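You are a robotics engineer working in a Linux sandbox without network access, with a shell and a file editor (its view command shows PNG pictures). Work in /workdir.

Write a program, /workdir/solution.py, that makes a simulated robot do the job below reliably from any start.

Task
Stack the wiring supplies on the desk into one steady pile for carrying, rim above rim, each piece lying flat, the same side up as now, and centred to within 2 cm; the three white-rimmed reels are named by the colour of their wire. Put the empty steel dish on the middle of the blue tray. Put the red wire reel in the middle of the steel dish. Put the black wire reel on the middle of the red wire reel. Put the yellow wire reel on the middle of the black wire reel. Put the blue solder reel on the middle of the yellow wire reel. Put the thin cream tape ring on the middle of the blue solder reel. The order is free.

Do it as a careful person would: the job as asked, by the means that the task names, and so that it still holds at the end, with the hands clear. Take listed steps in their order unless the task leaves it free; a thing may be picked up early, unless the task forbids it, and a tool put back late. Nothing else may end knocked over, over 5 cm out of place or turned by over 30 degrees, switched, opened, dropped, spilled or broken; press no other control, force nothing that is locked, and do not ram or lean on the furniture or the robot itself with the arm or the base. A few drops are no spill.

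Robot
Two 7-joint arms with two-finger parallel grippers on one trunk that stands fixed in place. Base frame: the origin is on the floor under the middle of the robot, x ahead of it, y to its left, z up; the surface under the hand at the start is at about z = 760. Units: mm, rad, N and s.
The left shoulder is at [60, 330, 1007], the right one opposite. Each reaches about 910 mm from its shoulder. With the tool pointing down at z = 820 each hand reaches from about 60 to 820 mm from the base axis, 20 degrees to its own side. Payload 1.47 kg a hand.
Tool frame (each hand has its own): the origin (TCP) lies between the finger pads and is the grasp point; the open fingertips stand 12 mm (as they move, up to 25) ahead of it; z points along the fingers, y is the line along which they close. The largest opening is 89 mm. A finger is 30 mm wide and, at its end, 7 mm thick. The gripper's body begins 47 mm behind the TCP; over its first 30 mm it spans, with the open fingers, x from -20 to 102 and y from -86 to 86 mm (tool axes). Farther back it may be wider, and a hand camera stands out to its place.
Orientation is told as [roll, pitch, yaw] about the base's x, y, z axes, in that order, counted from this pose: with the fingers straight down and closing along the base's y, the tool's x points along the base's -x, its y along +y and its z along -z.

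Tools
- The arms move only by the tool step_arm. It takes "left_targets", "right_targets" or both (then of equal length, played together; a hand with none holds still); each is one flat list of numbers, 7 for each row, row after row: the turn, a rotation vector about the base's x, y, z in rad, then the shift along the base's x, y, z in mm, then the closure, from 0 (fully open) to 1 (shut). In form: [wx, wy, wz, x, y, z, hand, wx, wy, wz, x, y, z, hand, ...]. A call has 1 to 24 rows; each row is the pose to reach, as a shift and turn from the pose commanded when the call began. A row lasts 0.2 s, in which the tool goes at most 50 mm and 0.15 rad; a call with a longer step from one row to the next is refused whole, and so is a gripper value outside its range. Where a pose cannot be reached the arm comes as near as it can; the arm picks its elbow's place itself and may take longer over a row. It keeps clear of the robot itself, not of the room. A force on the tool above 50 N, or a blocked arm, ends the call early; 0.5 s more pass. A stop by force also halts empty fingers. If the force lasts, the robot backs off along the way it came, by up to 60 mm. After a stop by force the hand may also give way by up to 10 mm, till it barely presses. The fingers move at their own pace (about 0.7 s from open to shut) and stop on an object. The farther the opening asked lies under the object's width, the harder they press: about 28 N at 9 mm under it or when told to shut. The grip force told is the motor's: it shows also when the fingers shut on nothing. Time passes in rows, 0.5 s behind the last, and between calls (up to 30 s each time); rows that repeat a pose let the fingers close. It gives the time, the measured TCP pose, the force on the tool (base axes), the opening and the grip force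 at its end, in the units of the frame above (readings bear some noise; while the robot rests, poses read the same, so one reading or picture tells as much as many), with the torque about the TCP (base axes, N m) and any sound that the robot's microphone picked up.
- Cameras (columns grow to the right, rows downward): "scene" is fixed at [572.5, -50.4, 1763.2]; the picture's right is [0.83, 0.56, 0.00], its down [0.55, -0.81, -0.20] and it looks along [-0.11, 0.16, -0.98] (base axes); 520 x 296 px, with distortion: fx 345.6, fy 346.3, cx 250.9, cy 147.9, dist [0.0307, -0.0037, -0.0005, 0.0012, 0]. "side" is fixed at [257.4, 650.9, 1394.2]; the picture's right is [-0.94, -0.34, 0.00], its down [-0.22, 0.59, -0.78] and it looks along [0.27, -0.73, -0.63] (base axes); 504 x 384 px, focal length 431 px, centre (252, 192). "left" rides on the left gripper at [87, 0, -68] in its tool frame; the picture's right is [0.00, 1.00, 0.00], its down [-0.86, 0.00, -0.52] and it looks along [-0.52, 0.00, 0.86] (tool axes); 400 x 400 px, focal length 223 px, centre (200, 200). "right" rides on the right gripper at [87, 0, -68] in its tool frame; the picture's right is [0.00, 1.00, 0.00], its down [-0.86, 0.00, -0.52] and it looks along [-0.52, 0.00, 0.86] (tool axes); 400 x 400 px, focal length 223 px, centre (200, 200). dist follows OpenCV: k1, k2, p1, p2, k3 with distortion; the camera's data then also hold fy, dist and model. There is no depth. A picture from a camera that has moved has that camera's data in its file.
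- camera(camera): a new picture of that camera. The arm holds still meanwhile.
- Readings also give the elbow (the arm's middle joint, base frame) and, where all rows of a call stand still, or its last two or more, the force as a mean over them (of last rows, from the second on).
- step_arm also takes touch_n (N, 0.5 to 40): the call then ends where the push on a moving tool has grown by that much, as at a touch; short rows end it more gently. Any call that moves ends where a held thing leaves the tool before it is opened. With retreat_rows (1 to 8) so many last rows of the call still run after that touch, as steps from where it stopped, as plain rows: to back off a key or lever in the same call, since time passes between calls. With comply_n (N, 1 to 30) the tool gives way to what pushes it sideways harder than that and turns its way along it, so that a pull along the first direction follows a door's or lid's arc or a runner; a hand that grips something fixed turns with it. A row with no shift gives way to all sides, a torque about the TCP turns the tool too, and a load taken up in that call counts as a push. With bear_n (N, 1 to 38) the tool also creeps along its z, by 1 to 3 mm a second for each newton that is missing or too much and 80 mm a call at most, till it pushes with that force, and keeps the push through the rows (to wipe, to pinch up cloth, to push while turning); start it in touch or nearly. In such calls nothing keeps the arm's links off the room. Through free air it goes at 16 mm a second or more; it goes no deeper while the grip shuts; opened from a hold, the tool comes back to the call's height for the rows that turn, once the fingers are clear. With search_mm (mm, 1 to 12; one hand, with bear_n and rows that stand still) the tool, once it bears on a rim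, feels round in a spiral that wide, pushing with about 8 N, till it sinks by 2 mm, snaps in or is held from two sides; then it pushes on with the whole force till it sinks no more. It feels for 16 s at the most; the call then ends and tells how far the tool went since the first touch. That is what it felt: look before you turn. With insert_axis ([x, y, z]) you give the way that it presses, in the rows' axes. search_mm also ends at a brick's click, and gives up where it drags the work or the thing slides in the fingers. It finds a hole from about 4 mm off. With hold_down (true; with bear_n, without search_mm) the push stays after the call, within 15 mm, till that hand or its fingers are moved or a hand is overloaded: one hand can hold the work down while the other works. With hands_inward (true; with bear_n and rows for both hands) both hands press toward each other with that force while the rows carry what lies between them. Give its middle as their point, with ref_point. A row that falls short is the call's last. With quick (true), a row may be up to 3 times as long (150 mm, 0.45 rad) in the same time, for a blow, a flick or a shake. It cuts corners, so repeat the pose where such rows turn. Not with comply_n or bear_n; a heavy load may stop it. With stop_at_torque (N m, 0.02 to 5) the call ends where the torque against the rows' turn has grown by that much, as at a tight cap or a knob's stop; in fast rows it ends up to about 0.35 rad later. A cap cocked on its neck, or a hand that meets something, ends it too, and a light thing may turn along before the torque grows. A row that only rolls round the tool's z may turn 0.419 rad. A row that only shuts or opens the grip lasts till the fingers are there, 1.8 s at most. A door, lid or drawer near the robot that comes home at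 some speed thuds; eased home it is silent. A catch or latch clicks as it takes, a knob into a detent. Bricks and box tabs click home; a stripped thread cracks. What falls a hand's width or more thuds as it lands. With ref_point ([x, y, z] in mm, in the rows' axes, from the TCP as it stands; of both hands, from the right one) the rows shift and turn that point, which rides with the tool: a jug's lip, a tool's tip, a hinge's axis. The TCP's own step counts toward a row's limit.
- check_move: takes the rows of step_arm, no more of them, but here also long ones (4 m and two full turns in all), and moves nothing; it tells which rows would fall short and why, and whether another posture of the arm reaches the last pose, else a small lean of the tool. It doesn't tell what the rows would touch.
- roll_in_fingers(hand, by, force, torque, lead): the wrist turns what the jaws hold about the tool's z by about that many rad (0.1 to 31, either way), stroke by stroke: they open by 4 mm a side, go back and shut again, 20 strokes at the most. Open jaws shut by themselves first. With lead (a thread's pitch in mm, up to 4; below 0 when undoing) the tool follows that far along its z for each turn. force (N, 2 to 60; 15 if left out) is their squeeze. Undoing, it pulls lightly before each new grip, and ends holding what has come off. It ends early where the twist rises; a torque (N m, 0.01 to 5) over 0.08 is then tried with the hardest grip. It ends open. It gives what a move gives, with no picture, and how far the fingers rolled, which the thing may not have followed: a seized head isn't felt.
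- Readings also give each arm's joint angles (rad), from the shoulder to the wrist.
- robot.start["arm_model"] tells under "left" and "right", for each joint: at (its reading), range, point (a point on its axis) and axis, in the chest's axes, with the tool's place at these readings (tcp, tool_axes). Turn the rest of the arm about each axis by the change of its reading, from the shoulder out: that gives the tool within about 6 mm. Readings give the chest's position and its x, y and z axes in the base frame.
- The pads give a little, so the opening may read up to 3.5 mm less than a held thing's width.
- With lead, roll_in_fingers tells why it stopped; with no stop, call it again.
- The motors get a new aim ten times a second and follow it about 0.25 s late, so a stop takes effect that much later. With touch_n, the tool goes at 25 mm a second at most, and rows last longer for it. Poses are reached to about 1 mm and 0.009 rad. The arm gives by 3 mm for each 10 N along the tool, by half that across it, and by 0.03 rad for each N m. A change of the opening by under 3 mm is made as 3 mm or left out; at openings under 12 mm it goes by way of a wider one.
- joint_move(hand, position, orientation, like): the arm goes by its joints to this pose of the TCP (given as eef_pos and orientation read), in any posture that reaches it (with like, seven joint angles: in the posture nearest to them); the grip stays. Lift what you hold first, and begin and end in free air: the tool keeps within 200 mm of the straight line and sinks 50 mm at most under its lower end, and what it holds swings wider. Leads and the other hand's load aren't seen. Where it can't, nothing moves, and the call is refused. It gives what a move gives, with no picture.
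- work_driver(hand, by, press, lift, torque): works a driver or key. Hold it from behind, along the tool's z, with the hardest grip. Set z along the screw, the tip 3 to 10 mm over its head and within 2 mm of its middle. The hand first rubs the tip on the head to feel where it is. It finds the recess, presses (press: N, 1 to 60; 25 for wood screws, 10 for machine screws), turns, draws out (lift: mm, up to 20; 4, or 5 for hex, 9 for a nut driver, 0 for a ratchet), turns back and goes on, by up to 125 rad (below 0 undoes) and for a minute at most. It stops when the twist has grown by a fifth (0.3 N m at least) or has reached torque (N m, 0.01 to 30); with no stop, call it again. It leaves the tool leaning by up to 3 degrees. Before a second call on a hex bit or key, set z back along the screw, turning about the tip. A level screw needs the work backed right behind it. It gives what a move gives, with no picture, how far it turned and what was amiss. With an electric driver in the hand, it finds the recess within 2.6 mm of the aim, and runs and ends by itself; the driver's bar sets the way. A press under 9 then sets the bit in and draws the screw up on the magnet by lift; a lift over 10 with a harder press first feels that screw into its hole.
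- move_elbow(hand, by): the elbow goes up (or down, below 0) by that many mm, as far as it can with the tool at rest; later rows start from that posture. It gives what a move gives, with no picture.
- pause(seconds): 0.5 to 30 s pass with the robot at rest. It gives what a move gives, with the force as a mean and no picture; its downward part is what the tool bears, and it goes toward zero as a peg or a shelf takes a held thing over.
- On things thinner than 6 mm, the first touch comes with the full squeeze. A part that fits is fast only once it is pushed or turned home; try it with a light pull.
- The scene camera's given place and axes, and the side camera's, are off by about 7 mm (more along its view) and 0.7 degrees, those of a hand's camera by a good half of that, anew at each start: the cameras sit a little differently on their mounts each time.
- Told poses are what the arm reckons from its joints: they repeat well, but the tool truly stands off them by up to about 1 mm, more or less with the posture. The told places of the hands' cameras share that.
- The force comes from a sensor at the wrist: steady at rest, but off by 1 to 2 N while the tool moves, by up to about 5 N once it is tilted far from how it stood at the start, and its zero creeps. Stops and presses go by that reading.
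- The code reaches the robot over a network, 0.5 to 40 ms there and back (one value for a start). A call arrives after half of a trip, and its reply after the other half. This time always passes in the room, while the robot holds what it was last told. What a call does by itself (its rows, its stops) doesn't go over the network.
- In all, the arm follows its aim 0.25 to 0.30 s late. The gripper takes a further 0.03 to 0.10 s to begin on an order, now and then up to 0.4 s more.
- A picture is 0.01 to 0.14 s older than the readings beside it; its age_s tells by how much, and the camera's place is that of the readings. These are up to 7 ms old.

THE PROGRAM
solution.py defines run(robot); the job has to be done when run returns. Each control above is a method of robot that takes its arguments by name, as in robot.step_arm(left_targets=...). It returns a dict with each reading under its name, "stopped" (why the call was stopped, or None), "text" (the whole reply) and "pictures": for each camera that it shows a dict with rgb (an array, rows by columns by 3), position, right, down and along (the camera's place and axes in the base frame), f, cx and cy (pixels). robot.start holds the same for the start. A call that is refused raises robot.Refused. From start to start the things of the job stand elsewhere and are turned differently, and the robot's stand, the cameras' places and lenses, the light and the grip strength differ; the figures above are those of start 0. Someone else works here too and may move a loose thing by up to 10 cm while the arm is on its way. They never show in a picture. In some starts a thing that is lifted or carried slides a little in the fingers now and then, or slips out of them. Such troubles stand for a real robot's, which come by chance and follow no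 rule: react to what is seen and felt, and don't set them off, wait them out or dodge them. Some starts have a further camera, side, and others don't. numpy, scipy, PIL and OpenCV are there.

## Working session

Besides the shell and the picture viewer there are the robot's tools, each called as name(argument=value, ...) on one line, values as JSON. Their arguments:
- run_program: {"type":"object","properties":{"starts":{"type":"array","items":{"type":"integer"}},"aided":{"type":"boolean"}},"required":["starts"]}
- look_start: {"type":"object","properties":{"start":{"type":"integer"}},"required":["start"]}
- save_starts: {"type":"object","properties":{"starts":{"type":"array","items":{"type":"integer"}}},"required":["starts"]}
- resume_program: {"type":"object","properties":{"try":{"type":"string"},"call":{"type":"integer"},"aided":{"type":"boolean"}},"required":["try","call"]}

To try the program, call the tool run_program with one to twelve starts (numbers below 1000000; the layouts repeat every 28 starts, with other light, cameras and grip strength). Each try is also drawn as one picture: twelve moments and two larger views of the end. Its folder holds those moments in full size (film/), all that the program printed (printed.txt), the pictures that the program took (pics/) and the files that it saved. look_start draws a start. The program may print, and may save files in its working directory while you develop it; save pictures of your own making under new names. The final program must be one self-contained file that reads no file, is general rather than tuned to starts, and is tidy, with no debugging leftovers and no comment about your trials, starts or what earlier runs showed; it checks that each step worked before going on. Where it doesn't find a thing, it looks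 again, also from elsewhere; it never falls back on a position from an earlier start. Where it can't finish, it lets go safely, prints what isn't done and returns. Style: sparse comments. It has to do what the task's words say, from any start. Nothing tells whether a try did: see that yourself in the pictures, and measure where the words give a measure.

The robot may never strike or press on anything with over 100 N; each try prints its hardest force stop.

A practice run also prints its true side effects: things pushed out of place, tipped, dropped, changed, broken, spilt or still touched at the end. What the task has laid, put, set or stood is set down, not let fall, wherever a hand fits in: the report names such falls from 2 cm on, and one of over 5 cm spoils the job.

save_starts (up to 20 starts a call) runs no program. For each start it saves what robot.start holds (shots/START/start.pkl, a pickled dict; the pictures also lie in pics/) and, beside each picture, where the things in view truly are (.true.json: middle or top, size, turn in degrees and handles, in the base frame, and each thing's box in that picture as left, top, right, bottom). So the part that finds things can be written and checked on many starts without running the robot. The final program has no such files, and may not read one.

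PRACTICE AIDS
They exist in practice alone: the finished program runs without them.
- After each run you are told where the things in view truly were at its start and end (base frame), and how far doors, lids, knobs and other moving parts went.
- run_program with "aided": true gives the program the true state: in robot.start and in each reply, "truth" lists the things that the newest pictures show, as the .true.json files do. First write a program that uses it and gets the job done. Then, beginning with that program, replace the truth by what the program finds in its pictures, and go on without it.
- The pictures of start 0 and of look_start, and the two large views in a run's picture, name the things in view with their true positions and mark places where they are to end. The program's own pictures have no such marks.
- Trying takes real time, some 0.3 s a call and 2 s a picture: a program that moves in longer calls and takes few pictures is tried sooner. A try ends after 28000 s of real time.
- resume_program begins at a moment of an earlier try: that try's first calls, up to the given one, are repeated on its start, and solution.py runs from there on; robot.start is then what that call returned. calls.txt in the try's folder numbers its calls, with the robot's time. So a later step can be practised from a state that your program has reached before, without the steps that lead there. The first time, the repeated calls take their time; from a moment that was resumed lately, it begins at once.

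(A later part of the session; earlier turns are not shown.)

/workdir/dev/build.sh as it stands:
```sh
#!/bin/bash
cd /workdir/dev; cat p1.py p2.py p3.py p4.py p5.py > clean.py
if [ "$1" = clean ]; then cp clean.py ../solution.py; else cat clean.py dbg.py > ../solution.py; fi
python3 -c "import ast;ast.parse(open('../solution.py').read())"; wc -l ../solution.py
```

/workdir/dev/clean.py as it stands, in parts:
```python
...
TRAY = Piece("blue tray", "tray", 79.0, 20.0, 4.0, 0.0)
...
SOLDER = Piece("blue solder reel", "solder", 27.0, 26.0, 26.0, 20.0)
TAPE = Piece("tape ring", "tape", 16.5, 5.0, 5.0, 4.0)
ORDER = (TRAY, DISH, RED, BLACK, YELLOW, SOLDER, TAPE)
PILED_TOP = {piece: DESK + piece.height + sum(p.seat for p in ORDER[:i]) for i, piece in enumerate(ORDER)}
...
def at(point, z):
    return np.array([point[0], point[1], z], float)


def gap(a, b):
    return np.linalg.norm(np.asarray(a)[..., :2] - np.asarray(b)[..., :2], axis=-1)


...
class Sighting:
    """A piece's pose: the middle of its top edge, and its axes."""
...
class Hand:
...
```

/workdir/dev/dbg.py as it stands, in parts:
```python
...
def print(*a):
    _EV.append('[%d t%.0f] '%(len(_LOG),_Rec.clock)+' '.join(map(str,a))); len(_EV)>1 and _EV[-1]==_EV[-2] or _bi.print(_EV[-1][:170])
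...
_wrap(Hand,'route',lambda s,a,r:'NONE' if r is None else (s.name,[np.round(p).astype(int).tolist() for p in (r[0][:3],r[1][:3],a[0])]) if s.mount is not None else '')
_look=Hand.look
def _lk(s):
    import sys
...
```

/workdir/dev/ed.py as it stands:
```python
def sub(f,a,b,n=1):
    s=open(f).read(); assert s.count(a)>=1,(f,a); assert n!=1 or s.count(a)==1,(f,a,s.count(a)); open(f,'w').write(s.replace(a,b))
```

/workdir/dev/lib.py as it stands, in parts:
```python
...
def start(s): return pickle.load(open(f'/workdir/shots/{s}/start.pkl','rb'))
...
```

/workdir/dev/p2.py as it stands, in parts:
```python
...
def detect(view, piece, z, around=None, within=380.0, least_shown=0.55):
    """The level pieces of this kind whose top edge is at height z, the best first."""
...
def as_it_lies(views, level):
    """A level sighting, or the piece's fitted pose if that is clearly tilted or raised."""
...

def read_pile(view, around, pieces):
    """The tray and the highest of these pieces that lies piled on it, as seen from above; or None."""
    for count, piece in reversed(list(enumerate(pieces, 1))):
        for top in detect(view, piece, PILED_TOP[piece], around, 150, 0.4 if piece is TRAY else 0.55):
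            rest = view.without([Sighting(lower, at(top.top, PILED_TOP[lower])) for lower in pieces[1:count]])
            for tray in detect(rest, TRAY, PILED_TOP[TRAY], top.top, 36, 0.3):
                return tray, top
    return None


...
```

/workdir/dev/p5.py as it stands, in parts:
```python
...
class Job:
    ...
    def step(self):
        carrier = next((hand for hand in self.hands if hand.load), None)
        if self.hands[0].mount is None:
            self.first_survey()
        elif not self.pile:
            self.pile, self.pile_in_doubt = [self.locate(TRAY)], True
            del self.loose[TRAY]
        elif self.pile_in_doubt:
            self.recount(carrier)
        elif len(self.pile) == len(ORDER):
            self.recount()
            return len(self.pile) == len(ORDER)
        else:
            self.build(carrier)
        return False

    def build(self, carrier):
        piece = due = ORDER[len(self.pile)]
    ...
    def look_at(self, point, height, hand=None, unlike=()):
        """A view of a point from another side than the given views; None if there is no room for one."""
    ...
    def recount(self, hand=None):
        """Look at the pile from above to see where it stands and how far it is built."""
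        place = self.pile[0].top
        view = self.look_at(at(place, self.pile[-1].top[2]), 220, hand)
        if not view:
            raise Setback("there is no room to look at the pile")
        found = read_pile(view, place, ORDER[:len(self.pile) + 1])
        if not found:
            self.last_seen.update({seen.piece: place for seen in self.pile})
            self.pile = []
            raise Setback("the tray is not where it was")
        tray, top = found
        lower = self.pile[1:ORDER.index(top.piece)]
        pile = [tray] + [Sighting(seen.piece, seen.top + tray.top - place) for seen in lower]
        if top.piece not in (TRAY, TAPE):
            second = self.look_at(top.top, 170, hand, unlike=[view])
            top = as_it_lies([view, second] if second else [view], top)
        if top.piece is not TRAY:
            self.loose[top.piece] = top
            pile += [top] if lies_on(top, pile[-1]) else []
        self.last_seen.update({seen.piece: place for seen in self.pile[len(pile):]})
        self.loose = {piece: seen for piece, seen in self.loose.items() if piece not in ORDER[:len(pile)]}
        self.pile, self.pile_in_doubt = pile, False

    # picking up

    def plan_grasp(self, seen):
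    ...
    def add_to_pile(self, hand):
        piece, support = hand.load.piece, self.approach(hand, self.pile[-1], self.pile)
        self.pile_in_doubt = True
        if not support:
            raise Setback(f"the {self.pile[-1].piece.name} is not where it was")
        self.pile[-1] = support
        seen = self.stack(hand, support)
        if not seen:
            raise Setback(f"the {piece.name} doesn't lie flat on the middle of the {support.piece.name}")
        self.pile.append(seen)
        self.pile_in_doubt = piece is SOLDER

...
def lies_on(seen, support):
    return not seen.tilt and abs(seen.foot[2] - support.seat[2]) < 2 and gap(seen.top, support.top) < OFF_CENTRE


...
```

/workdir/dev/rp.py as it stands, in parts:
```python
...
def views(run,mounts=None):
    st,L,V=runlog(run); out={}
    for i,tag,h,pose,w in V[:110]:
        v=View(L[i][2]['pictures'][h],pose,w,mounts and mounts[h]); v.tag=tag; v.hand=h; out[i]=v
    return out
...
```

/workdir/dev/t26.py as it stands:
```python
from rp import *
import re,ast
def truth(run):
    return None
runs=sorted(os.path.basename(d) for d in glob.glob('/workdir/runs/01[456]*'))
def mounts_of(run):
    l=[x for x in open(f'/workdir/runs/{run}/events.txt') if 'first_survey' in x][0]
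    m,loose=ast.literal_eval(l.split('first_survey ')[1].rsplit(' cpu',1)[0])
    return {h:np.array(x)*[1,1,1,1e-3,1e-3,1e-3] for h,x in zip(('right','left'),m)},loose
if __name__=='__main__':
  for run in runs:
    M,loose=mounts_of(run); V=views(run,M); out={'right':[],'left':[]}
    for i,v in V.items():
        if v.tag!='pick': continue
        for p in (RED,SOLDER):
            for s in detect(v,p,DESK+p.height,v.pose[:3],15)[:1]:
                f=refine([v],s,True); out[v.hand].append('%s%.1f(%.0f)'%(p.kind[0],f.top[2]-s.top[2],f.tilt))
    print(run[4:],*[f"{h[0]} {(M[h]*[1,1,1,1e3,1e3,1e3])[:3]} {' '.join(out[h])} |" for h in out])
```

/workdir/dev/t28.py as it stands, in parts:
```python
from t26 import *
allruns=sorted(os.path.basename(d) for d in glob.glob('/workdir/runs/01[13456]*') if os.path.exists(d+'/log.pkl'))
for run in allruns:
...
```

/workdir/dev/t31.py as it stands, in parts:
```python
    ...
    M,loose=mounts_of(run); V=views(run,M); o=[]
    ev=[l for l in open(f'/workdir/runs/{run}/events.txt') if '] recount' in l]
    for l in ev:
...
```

resume_program(try="016_start78", call=153)

```text
start 78: the program ran to its end; ended at 703 s after 253 calls; force stops 0; side effects: none; picture: runs/019_start78/film.png
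truly, at the start (base frame, mm): steel dish middle [388.0, 195.0, 776.0], turned 31.0 degrees; parts tray middle [429.0, -42.0, 770.0], turned 106.0 degrees; wire reel middle [547.0, 43.0, 776.0], turned 111.0 degrees; wire reel middle [419.0, -180.0, 776.0], turned 142.0 degrees; wire reel middle [628.0, -101.0, 776.0], turned -5.0 degrees; solder reel middle [286.0, -15.0, 773.0], turned -153.0 degrees; tape roll middle [458.0, 104.0, 762.0], turned -141.0 degrees; charging lead middle [467.0, 281.0, 762.0]; charging lead plug middle [548.0, 236.0, 763.0], turned -82.0 degrees; screen wipe middle [575.0, 150.0, 763.0], its own corners [[599.0, 133.0, 762.0], [596.0, 169.0, 762.0], [551.0, 166.0, 767.0], [555.0, 131.0, 771.0]], 100% lying open; screen wipe middle [578.0, 128.0, 762.0], its own corners [[618.0, 123.0, 760.0], [570.0, 168.0, 761.0], [540.0, 134.0, 771.0], [586.0, 89.0, 762.0]], 100% lying open; lens protector pack middle [668.0, 254.0, 807.0], turned 105.0 degrees; lens film card middle [571.0, 329.0, 761.0], turned 75.0 degrees; screen wipe middle [601.0, 121.0, 761.0], its own corners [[639.0, 108.0, 761.0], [628.0, 150.0, 760.0], [564.0, 133.0, 765.0], [575.0, 91.0, 763.0]], 100% lying open; screen protector sleeve middle [556.0, 374.0, 763.0], turned 85.0 degrees; microfibre cloth middle [397.0, -418.0, 761.0], its own corners [[498.0, -498.0, 761.0], [479.0, -322.0, 761.0], [302.0, -340.0, 761.0], [321.0, -516.0, 761.0]], 100% lying open
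truly, at the end (base frame, mm): steel dish middle [431.0, -40.0, 780.0], turned 0.0 degrees; parts tray middle [429.0, -42.0, 770.0], turned 106.0 degrees; wire reel middle [432.0, -40.0, 784.0], turned 91.0 degrees; wire reel middle [432.0, -40.0, 816.0], turned -171.0 degrees; wire reel middle [432.0, -40.0, 848.0], turned 9.0 degrees; solder reel middle [286.0, -15.0, 773.0], turned -153.0 degrees; tape roll middle [297.0, -8.0, 788.0], turned -165.0 degrees; microfibre cloth middle [397.0, -418.0, 761.0], its own corners [[498.0, -498.0, 761.0], [479.0, -322.0, 761.0], [302.0, -340.0, 761.0], [321.0, -516.0, 761.0]], 100% lying open; charging lead middle [467.0, 281.0, 762.0]; charging lead plug middle [548.0, 236.0, 763.0], turned -82.0 degrees; screen protector sleeve middle [556.0, 374.0, 763.0], turned 85.0 degrees; lens film card middle [571.0, 329.0, 761.0], turned 75.0 degrees; screen protector sleeve middle [577.0, 378.0, 765.0], turned 84.0 degrees
truly, parts that move: flight stack case lid turns from 0 (shut) to 170 (open) degrees: -0 at the start, -0 to -0 on the way, -0 at the end; first drone motor bell turns from 0 (shut) to 360 (open) degrees: -0 at the start, -0 to -0 on the way, -0 at the end; second drone motor bell turns from 0 (shut) to 360 (open) degrees: 0 at the start, 0 to 0 on the way, 0 at the end
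[60 t434] Setback: the tray is not where it was
[68 t445] Setback: the tray is not where it was
[76 t456] Setback: the tray is not where it was
[84 t466] Setback: the tray is not where it was
[92 t477] Setback: the tray is not where it was
[100 t488] Setback: the tray is not where it was
[108 t499] Setback: the tray is not where it was
[116 t510] Setback: the tray is not where it was
[124 t521] Setback: the tray is not where it was
[132 t532] Setback: the tray is not where it was
[140 t543] Setback: the tray is not where it was
[148 t554] Setback: the tray is not where it was
[156 t565] Setback: the tray is not where it was
[164 t576] Setback: the tray is not where it was
[172 t586] Setback: the tray is not where it was
[180 t597] Setback: the tray is not where it was
[188 t609] Setback: the tray is not where it was
[196 t620] Setback: the tray is not where it was
[204 t631] Setback: the tray is not where it was
[212 t642] Setback: the tray is not where it was
[220 t653] Setback: the tray is not where it was
[228 t664] Setback: the tray is not where it was
[236 t675] Setback: the tray is not where it was
[244 t686] Setback: the tray is not where it was
[252 t697] Setback: the tray is not where it was
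[253 t702] Not done: not on the pile are the steel dish, red wire reel, black wire reel, yellow wire reel, blue solder reel, tape ring
calls 253 pics 121 cpu 51 wall 277
```

```bash
cd /workdir/dev; cat > e10.py <<'E'
from ed import sub
sub('p2.py','''def read_pile(view, around, pieces):
    """The tray and the highest of these pieces that lies piled on it, as seen from above; or None."""
    for count, piece in reversed(list(enumerate(pieces, 1))):''','''def read_pile(view, around):
    """The tray and the highest piece that lies piled on it, as seen from above; or None."""
    for count, piece in reversed(list(enumerate(ORDER, 1))):''')
sub('p2.py','for lower in pieces[1:count]])','for lower in ORDER[1:count]])')
sub('p5.py','read_pile(view, place, ORDER[:len(self.pile) + 1])','read_pile(view, place)')
sub('p5.py','''        lower = self.pile[1:ORDER.index(top.piece)]
        pile = [tray] + [Sighting(seen.piece, seen.top + tray.top - place) for seen in lower]
''','''        offsets = {seen.piece: seen.top - place for seen in self.pile}
        pile = [tray] + [Sighting(piece, at(tray.top + offsets.get(piece, 0), PILED_TOP[piece]))
                         for piece in ORDER[1:ORDER.index(top.piece)]]
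''')
E
python3 e10.py; cat > t33.py <<'E'
from t26 import *
for run in sorted(os.path.basename(d) for d in glob.glob('/workdir/runs/01[2-9]*') if os.path.exists(d+'/log.pkl')):
    try: M,loose=mounts_of(run)
    except Exception: continue
    V=views(run,M); o=[]
    for l in open(f'/workdir/runs/{run}/events.txt'):
        if '] recount' in l:
            i=int(l[1:].split()[0])-1; n,tray,top=ast.literal_eval(l.split('recount ')[1].rsplit(' cpu',1)[0])
            if i not in V or run[:3] in('017','018') and n not in(1,7): continue
            t=time.time(); f=read_pile(V[i],np.array(tray)); m=f and ORDER.index(f[1].piece)+1
            o.append('%d'%n if m==n else '[%d: %d->%s]'%(i,n,m))
    if run[:3]=='019':
        f=read_pile(V[59],np.array([430,-40,780.])); o.append(str(f and (f[0].top,f[1].piece.name,f[1].top)))
    print(run,*o,end=' | ',flush=True)
E
timeout 570 python3 t33.py
```

```text
012_start29 1 7 7 | 012_start39 1 4 5 5 7 7 | 012_start5 1 7 7 | 013_start57 1 7 7 | 013_start68 1 7 7 | 013_start69 1 3 5 5 5 5 5 5 5 5 5 5 5 5 5 | 013_start73 1 7 7 | 013_start81 1 2 3 3 3 3 3 | 014_start69 1 7 7 | 014_start72 1 7 7 | 014_start81 1 3 7 7 | 015_start58 1 7 7 | 015_start59 1 7 7 | 015_start60 1 7 7 | 015_start62 1 7 7 | 015_start64 1 7 7 | 015_start65 1 7 7 | 015_start66 1 7 7 | 016_start70 1 7 7 | 016_start71 1 2 7 7 | 016_start75 1 7 7 | 016_start78 1 5 | 016_start79 1 2 4 7 7 | 016_start80 1 7 7 | 016_start82 1 7 7 | 016_start83 1 1 1 2 2 2 2 2 2 2 [269: 5->7] 7 7 | 017_start83 1 7 7 | 018_start78 1 7 7 | 019_start78 (array([431.5, -41. , 780. ]), 'yellow wire reel', array([434.7, -39.1, 864. ])) | 
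```

```bash
cd /workdir/dev; cat > e11.py <<'E'
from ed import sub
sub('p2.py','''"""The tray and the highest piece that lies piled on it, as seen from above; or None."""
    for count, piece in reversed(list(enumerate(ORDER, 1))):''','''"""The tray and the highest piece, the ring aside, that lies piled on it, as seen from above; or None."""
    for count, piece in reversed(list(enumerate(ORDER[:-1], 1))):''')
sub('p5.py','''        if top.piece not in (TRAY, TAPE):
            second = self.look_at(top.top, 170, hand, unlike=[view])
            top = as_it_lies([view, second] if second else [view], top)
        if top.piece is not TRAY:
            self.loose[top.piece] = top
            pile += [top] if lies_on(top, pile[-1]) else []
''','''        if top.piece is not TRAY:
            second = self.look_at(top.top, 170, hand, unlike=[view])
            rings = detect(view, TAPE, PILED_TOP[TAPE], top.top, 30) if top.piece is SOLDER else []
            for seen in [as_it_lies([view, second] if second else [view], top), *rings[:1]]:
                self.loose[seen.piece] = seen
                if not lies_on(seen, pile[-1]):
                    break
                pile.append(seen)
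''')
sub('p5.py','''        elif len(self.pile) == len(ORDER):
            self.recount()
            return len(self.pile) == len(ORDER)
        else:
            self.build(carrier)
        return False
''','''        else:
            self.build(carrier)
        return len(self.pile) == len(ORDER) and not self.pile_in_doubt
''')
sub('p5.py','self.pile_in_doubt = piece is SOLDER','self.pile_in_doubt = piece in (SOLDER, TAPE)')
E
python3 e11.py; python3 - <<'E'
s=open('t33.py').read()
s=s.replace("m=f and ORDER.index(f[1].piece)+1","m=f and ORDER.index(f[1].piece)+1; m+=(m==6 and len(detect(V[i],TAPE,895,f[1].top,30))); o+=['q%.2f t%.0f'%(f[1].quality,as_it_lies([V[i]],f[1]).tilt)] if m==7 else []")
open('t33.py','w').write(s)
E
timeout 570 python3 t33.py
```

```text
012_start29 1 q1.00 t0 7 q1.00 t0 7 | 012_start39 1 4 5 5 q1.00 t0 7 q1.00 t0 7 | 012_start5 1 q1.00 t0 7 q1.00 t0 7 | 013_start57 1 q1.00 t0 7 q1.00 t0 7 | 013_start68 1 q1.00 t0 7 q1.00 t0 7 | 013_start69 1 3 5 5 5 5 5 5 5 5 5 5 5 5 5 | 013_start73 1 q1.00 t0 7 q1.00 t0 7 | 013_start81 1 2 3 3 3 3 3 | 014_start69 1 q1.00 t0 7 q1.00 t0 7 | 014_start72 1 q1.00 t0 7 q1.00 t0 7 | 014_start81 1 3 q1.00 t0 7 q1.00 t0 7 | 015_start58 1 q1.00 t0 7 q1.00 t0 7 | 015_start59 1 q1.00 t0 7 q1.00 t0 7 | 015_start60 1 q1.00 t0 7 q1.00 t0 7 | 015_start62 1 q1.00 t0 7 q1.00 t0 7 | 015_start64 1 q1.00 t0 7 q1.00 t0 7 | 015_start65 1 q1.00 t0 7 q1.00 t0 7 | 015_start66 1 q1.00 t0 7 q1.00 t0 7 | 016_start70 1 q1.00 t0 7 q1.00 t0 7 | 016_start71 1 2 q1.00 t0 7 q1.00 t0 7 | 016_start75 1 q1.00 t0 7 q1.00 t0 7 | 016_start78 1 5 | 016_start79 1 2 4 q1.00 t0 7 q1.00 t0 7 | 016_start80 1 q1.00 t0 7 q1.00 t0 7 | 016_start82 1 q1.00 t0 7 q1.00 t0 7 | 016_start83 1 1 1 2 2 2 2 2 2 2 q1.00 t0 [269: 5->7] q1.00 t0 7 q1.00 t0 7 | 017_start83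 1 q1.00 t0 7 q1.00 t0 7 | 018_start78 1 q1.00 t0 7 q1.00 t0 7 | 019_start78 (array([431.5, -41. , 780. ]), 'yellow wire reel', array([434.7, -39.1, 864. ])) | 
```

```bash
cd /workdir/dev; cat > e12.py <<'E'
from ed import sub
sub('p5.py','''            second = self.look_at(top.top, 170, hand, unlike=[view])
            rings = detect(view, TAPE, PILED_TOP[TAPE], top.top, 30) if top.piece is SOLDER else []
            for seen in [as_it_lies([view, second] if second else [view], top), *rings[:1]]:
''','''            views = [each for each in (view, self.look_at(top.top, 170, hand, unlike=[view])) if each]
            rings = [ring for each in views if top.piece is SOLDER for ring in detect(each, TAPE, PILED_TOP[TAPE], top.top, 30)]
            for seen in [as_it_lies(views, top), *rings[:1]]:
''')
sub('dbg.py','''_look=Hand.look
''','''_fs=Job.first_survey
def _fs2(s):
    _fs(s)
    if s.hands[0].robot.start['clock']>1:
        s.standing=s.standing[gap(s.standing,s.loose[TRAY].top)>85]
        s.loose={p:v for p,v in s.loose.items() if p is TRAY or gap(v.top,s.loose[TRAY].top)>70}
        if SOLDER in s.loose and (TAPE not in s.loose or gap(s.loose[TAPE].top,s.loose[SOLDER].top)<70):
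            s.loose.pop(TAPE,None); s.last_seen[TAPE]=s.loose[SOLDER].top
Job.first_survey=_fs2
_look=Hand.look
''')
E
python3 e12.py; ./build.sh
```

```text
1372 ../solution.py
```

resume_program(try="016_start78", call=153)

```text
start 78: the program ran to its end; ended at 524 s after 113 calls; force stops 0; side effects: none; picture: runs/020_start78/film.png
truly, at the start (base frame, mm): steel dish middle [388.0, 195.0, 776.0], turned 31.0 degrees; parts tray middle [429.0, -42.0, 770.0], turned 106.0 degrees; wire reel middle [547.0, 43.0, 776.0], turned 111.0 degrees; wire reel middle [419.0, -180.0, 776.0], turned 142.0 degrees; wire reel middle [628.0, -101.0, 776.0], turned -5.0 degrees; solder reel middle [286.0, -15.0, 773.0], turned -153.0 degrees; tape roll middle [458.0, 104.0, 762.0], turned -141.0 degrees; charging lead middle [467.0, 281.0, 762.0]; charging lead plug middle [548.0, 236.0, 763.0], turned -82.0 degrees; screen wipe middle [575.0, 150.0, 763.0], its own corners [[599.0, 133.0, 762.0], [596.0, 169.0, 762.0], [551.0, 166.0, 767.0], [555.0, 131.0, 771.0]], 100% lying open; screen wipe middle [578.0, 128.0, 762.0], its own corners [[618.0, 123.0, 760.0], [570.0, 168.0, 761.0], [540.0, 134.0, 771.0], [586.0, 89.0, 762.0]], 100% lying open; lens protector pack middle [668.0, 254.0, 807.0], turned 105.0 degrees; lens film card middle [571.0, 329.0, 761.0], turned 75.0 degrees; screen wipe middle [601.0, 121.0, 761.0], its own corners [[639.0, 108.0, 761.0], [628.0, 150.0, 760.0], [564.0, 133.0, 765.0], [575.0, 91.0, 763.0]], 100% lying open; screen protector sleeve middle [556.0, 374.0, 763.0], turned 85.0 degrees; microfibre cloth middle [397.0, -418.0, 761.0], its own corners [[498.0, -498.0, 761.0], [479.0, -322.0, 761.0], [302.0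, -340.0, 761.0], [321.0, -516.0, 761.0]], 100% lying open
truly, at the end (base frame, mm): steel dish middle [431.0, -40.0, 780.0], turned 0.0 degrees; parts tray middle [429.0, -42.0, 770.0], turned 106.0 degrees; wire reel middle [432.0, -40.0, 784.0], turned 91.0 degrees; wire reel middle [432.0, -40.0, 816.0], turned -171.0 degrees; wire reel middle [432.0, -40.0, 848.0], turned 9.0 degrees; solder reel middle [434.0, -41.0, 877.0], turned -164.0 degrees; tape roll middle [431.0, -40.0, 892.0], turned -175.0 degrees; microfibre cloth middle [397.0, -418.0, 761.0], its own corners [[498.0, -498.0, 761.0], [479.0, -322.0, 761.0], [302.0, -340.0, 761.0], [321.0, -516.0, 761.0]], 100% lying open; charging lead middle [467.0, 281.0, 762.0]; charging lead plug middle [548.0, 236.0, 763.0], turned -82.0 degrees; screen protector sleeve middle [556.0, 374.0, 763.0], turned 85.0 degrees; lens film card middle [571.0, 329.0, 761.0], turned 75.0 degrees; screen protector sleeve middle [577.0, 378.0, 765.0], turned 84.0 degrees
truly, parts that move: flight stack case lid turns from 0 (shut) to 170 (open) degrees: -0 at the start, -0 to -0 on the way, -0 at the end; first drone motor bell turns from 0 (shut) to 360 (open) degrees: -0 at the start, -0 to -0 on the way, -0 at the end; second drone motor bell turns from 0 (shut) to 360 (open) degrees: 0 at the start, 0 to 0 on the way, 0 at the end
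[113 t524] The pile is complete.
calls 113 pics 40 cpu 38 wall 165
```

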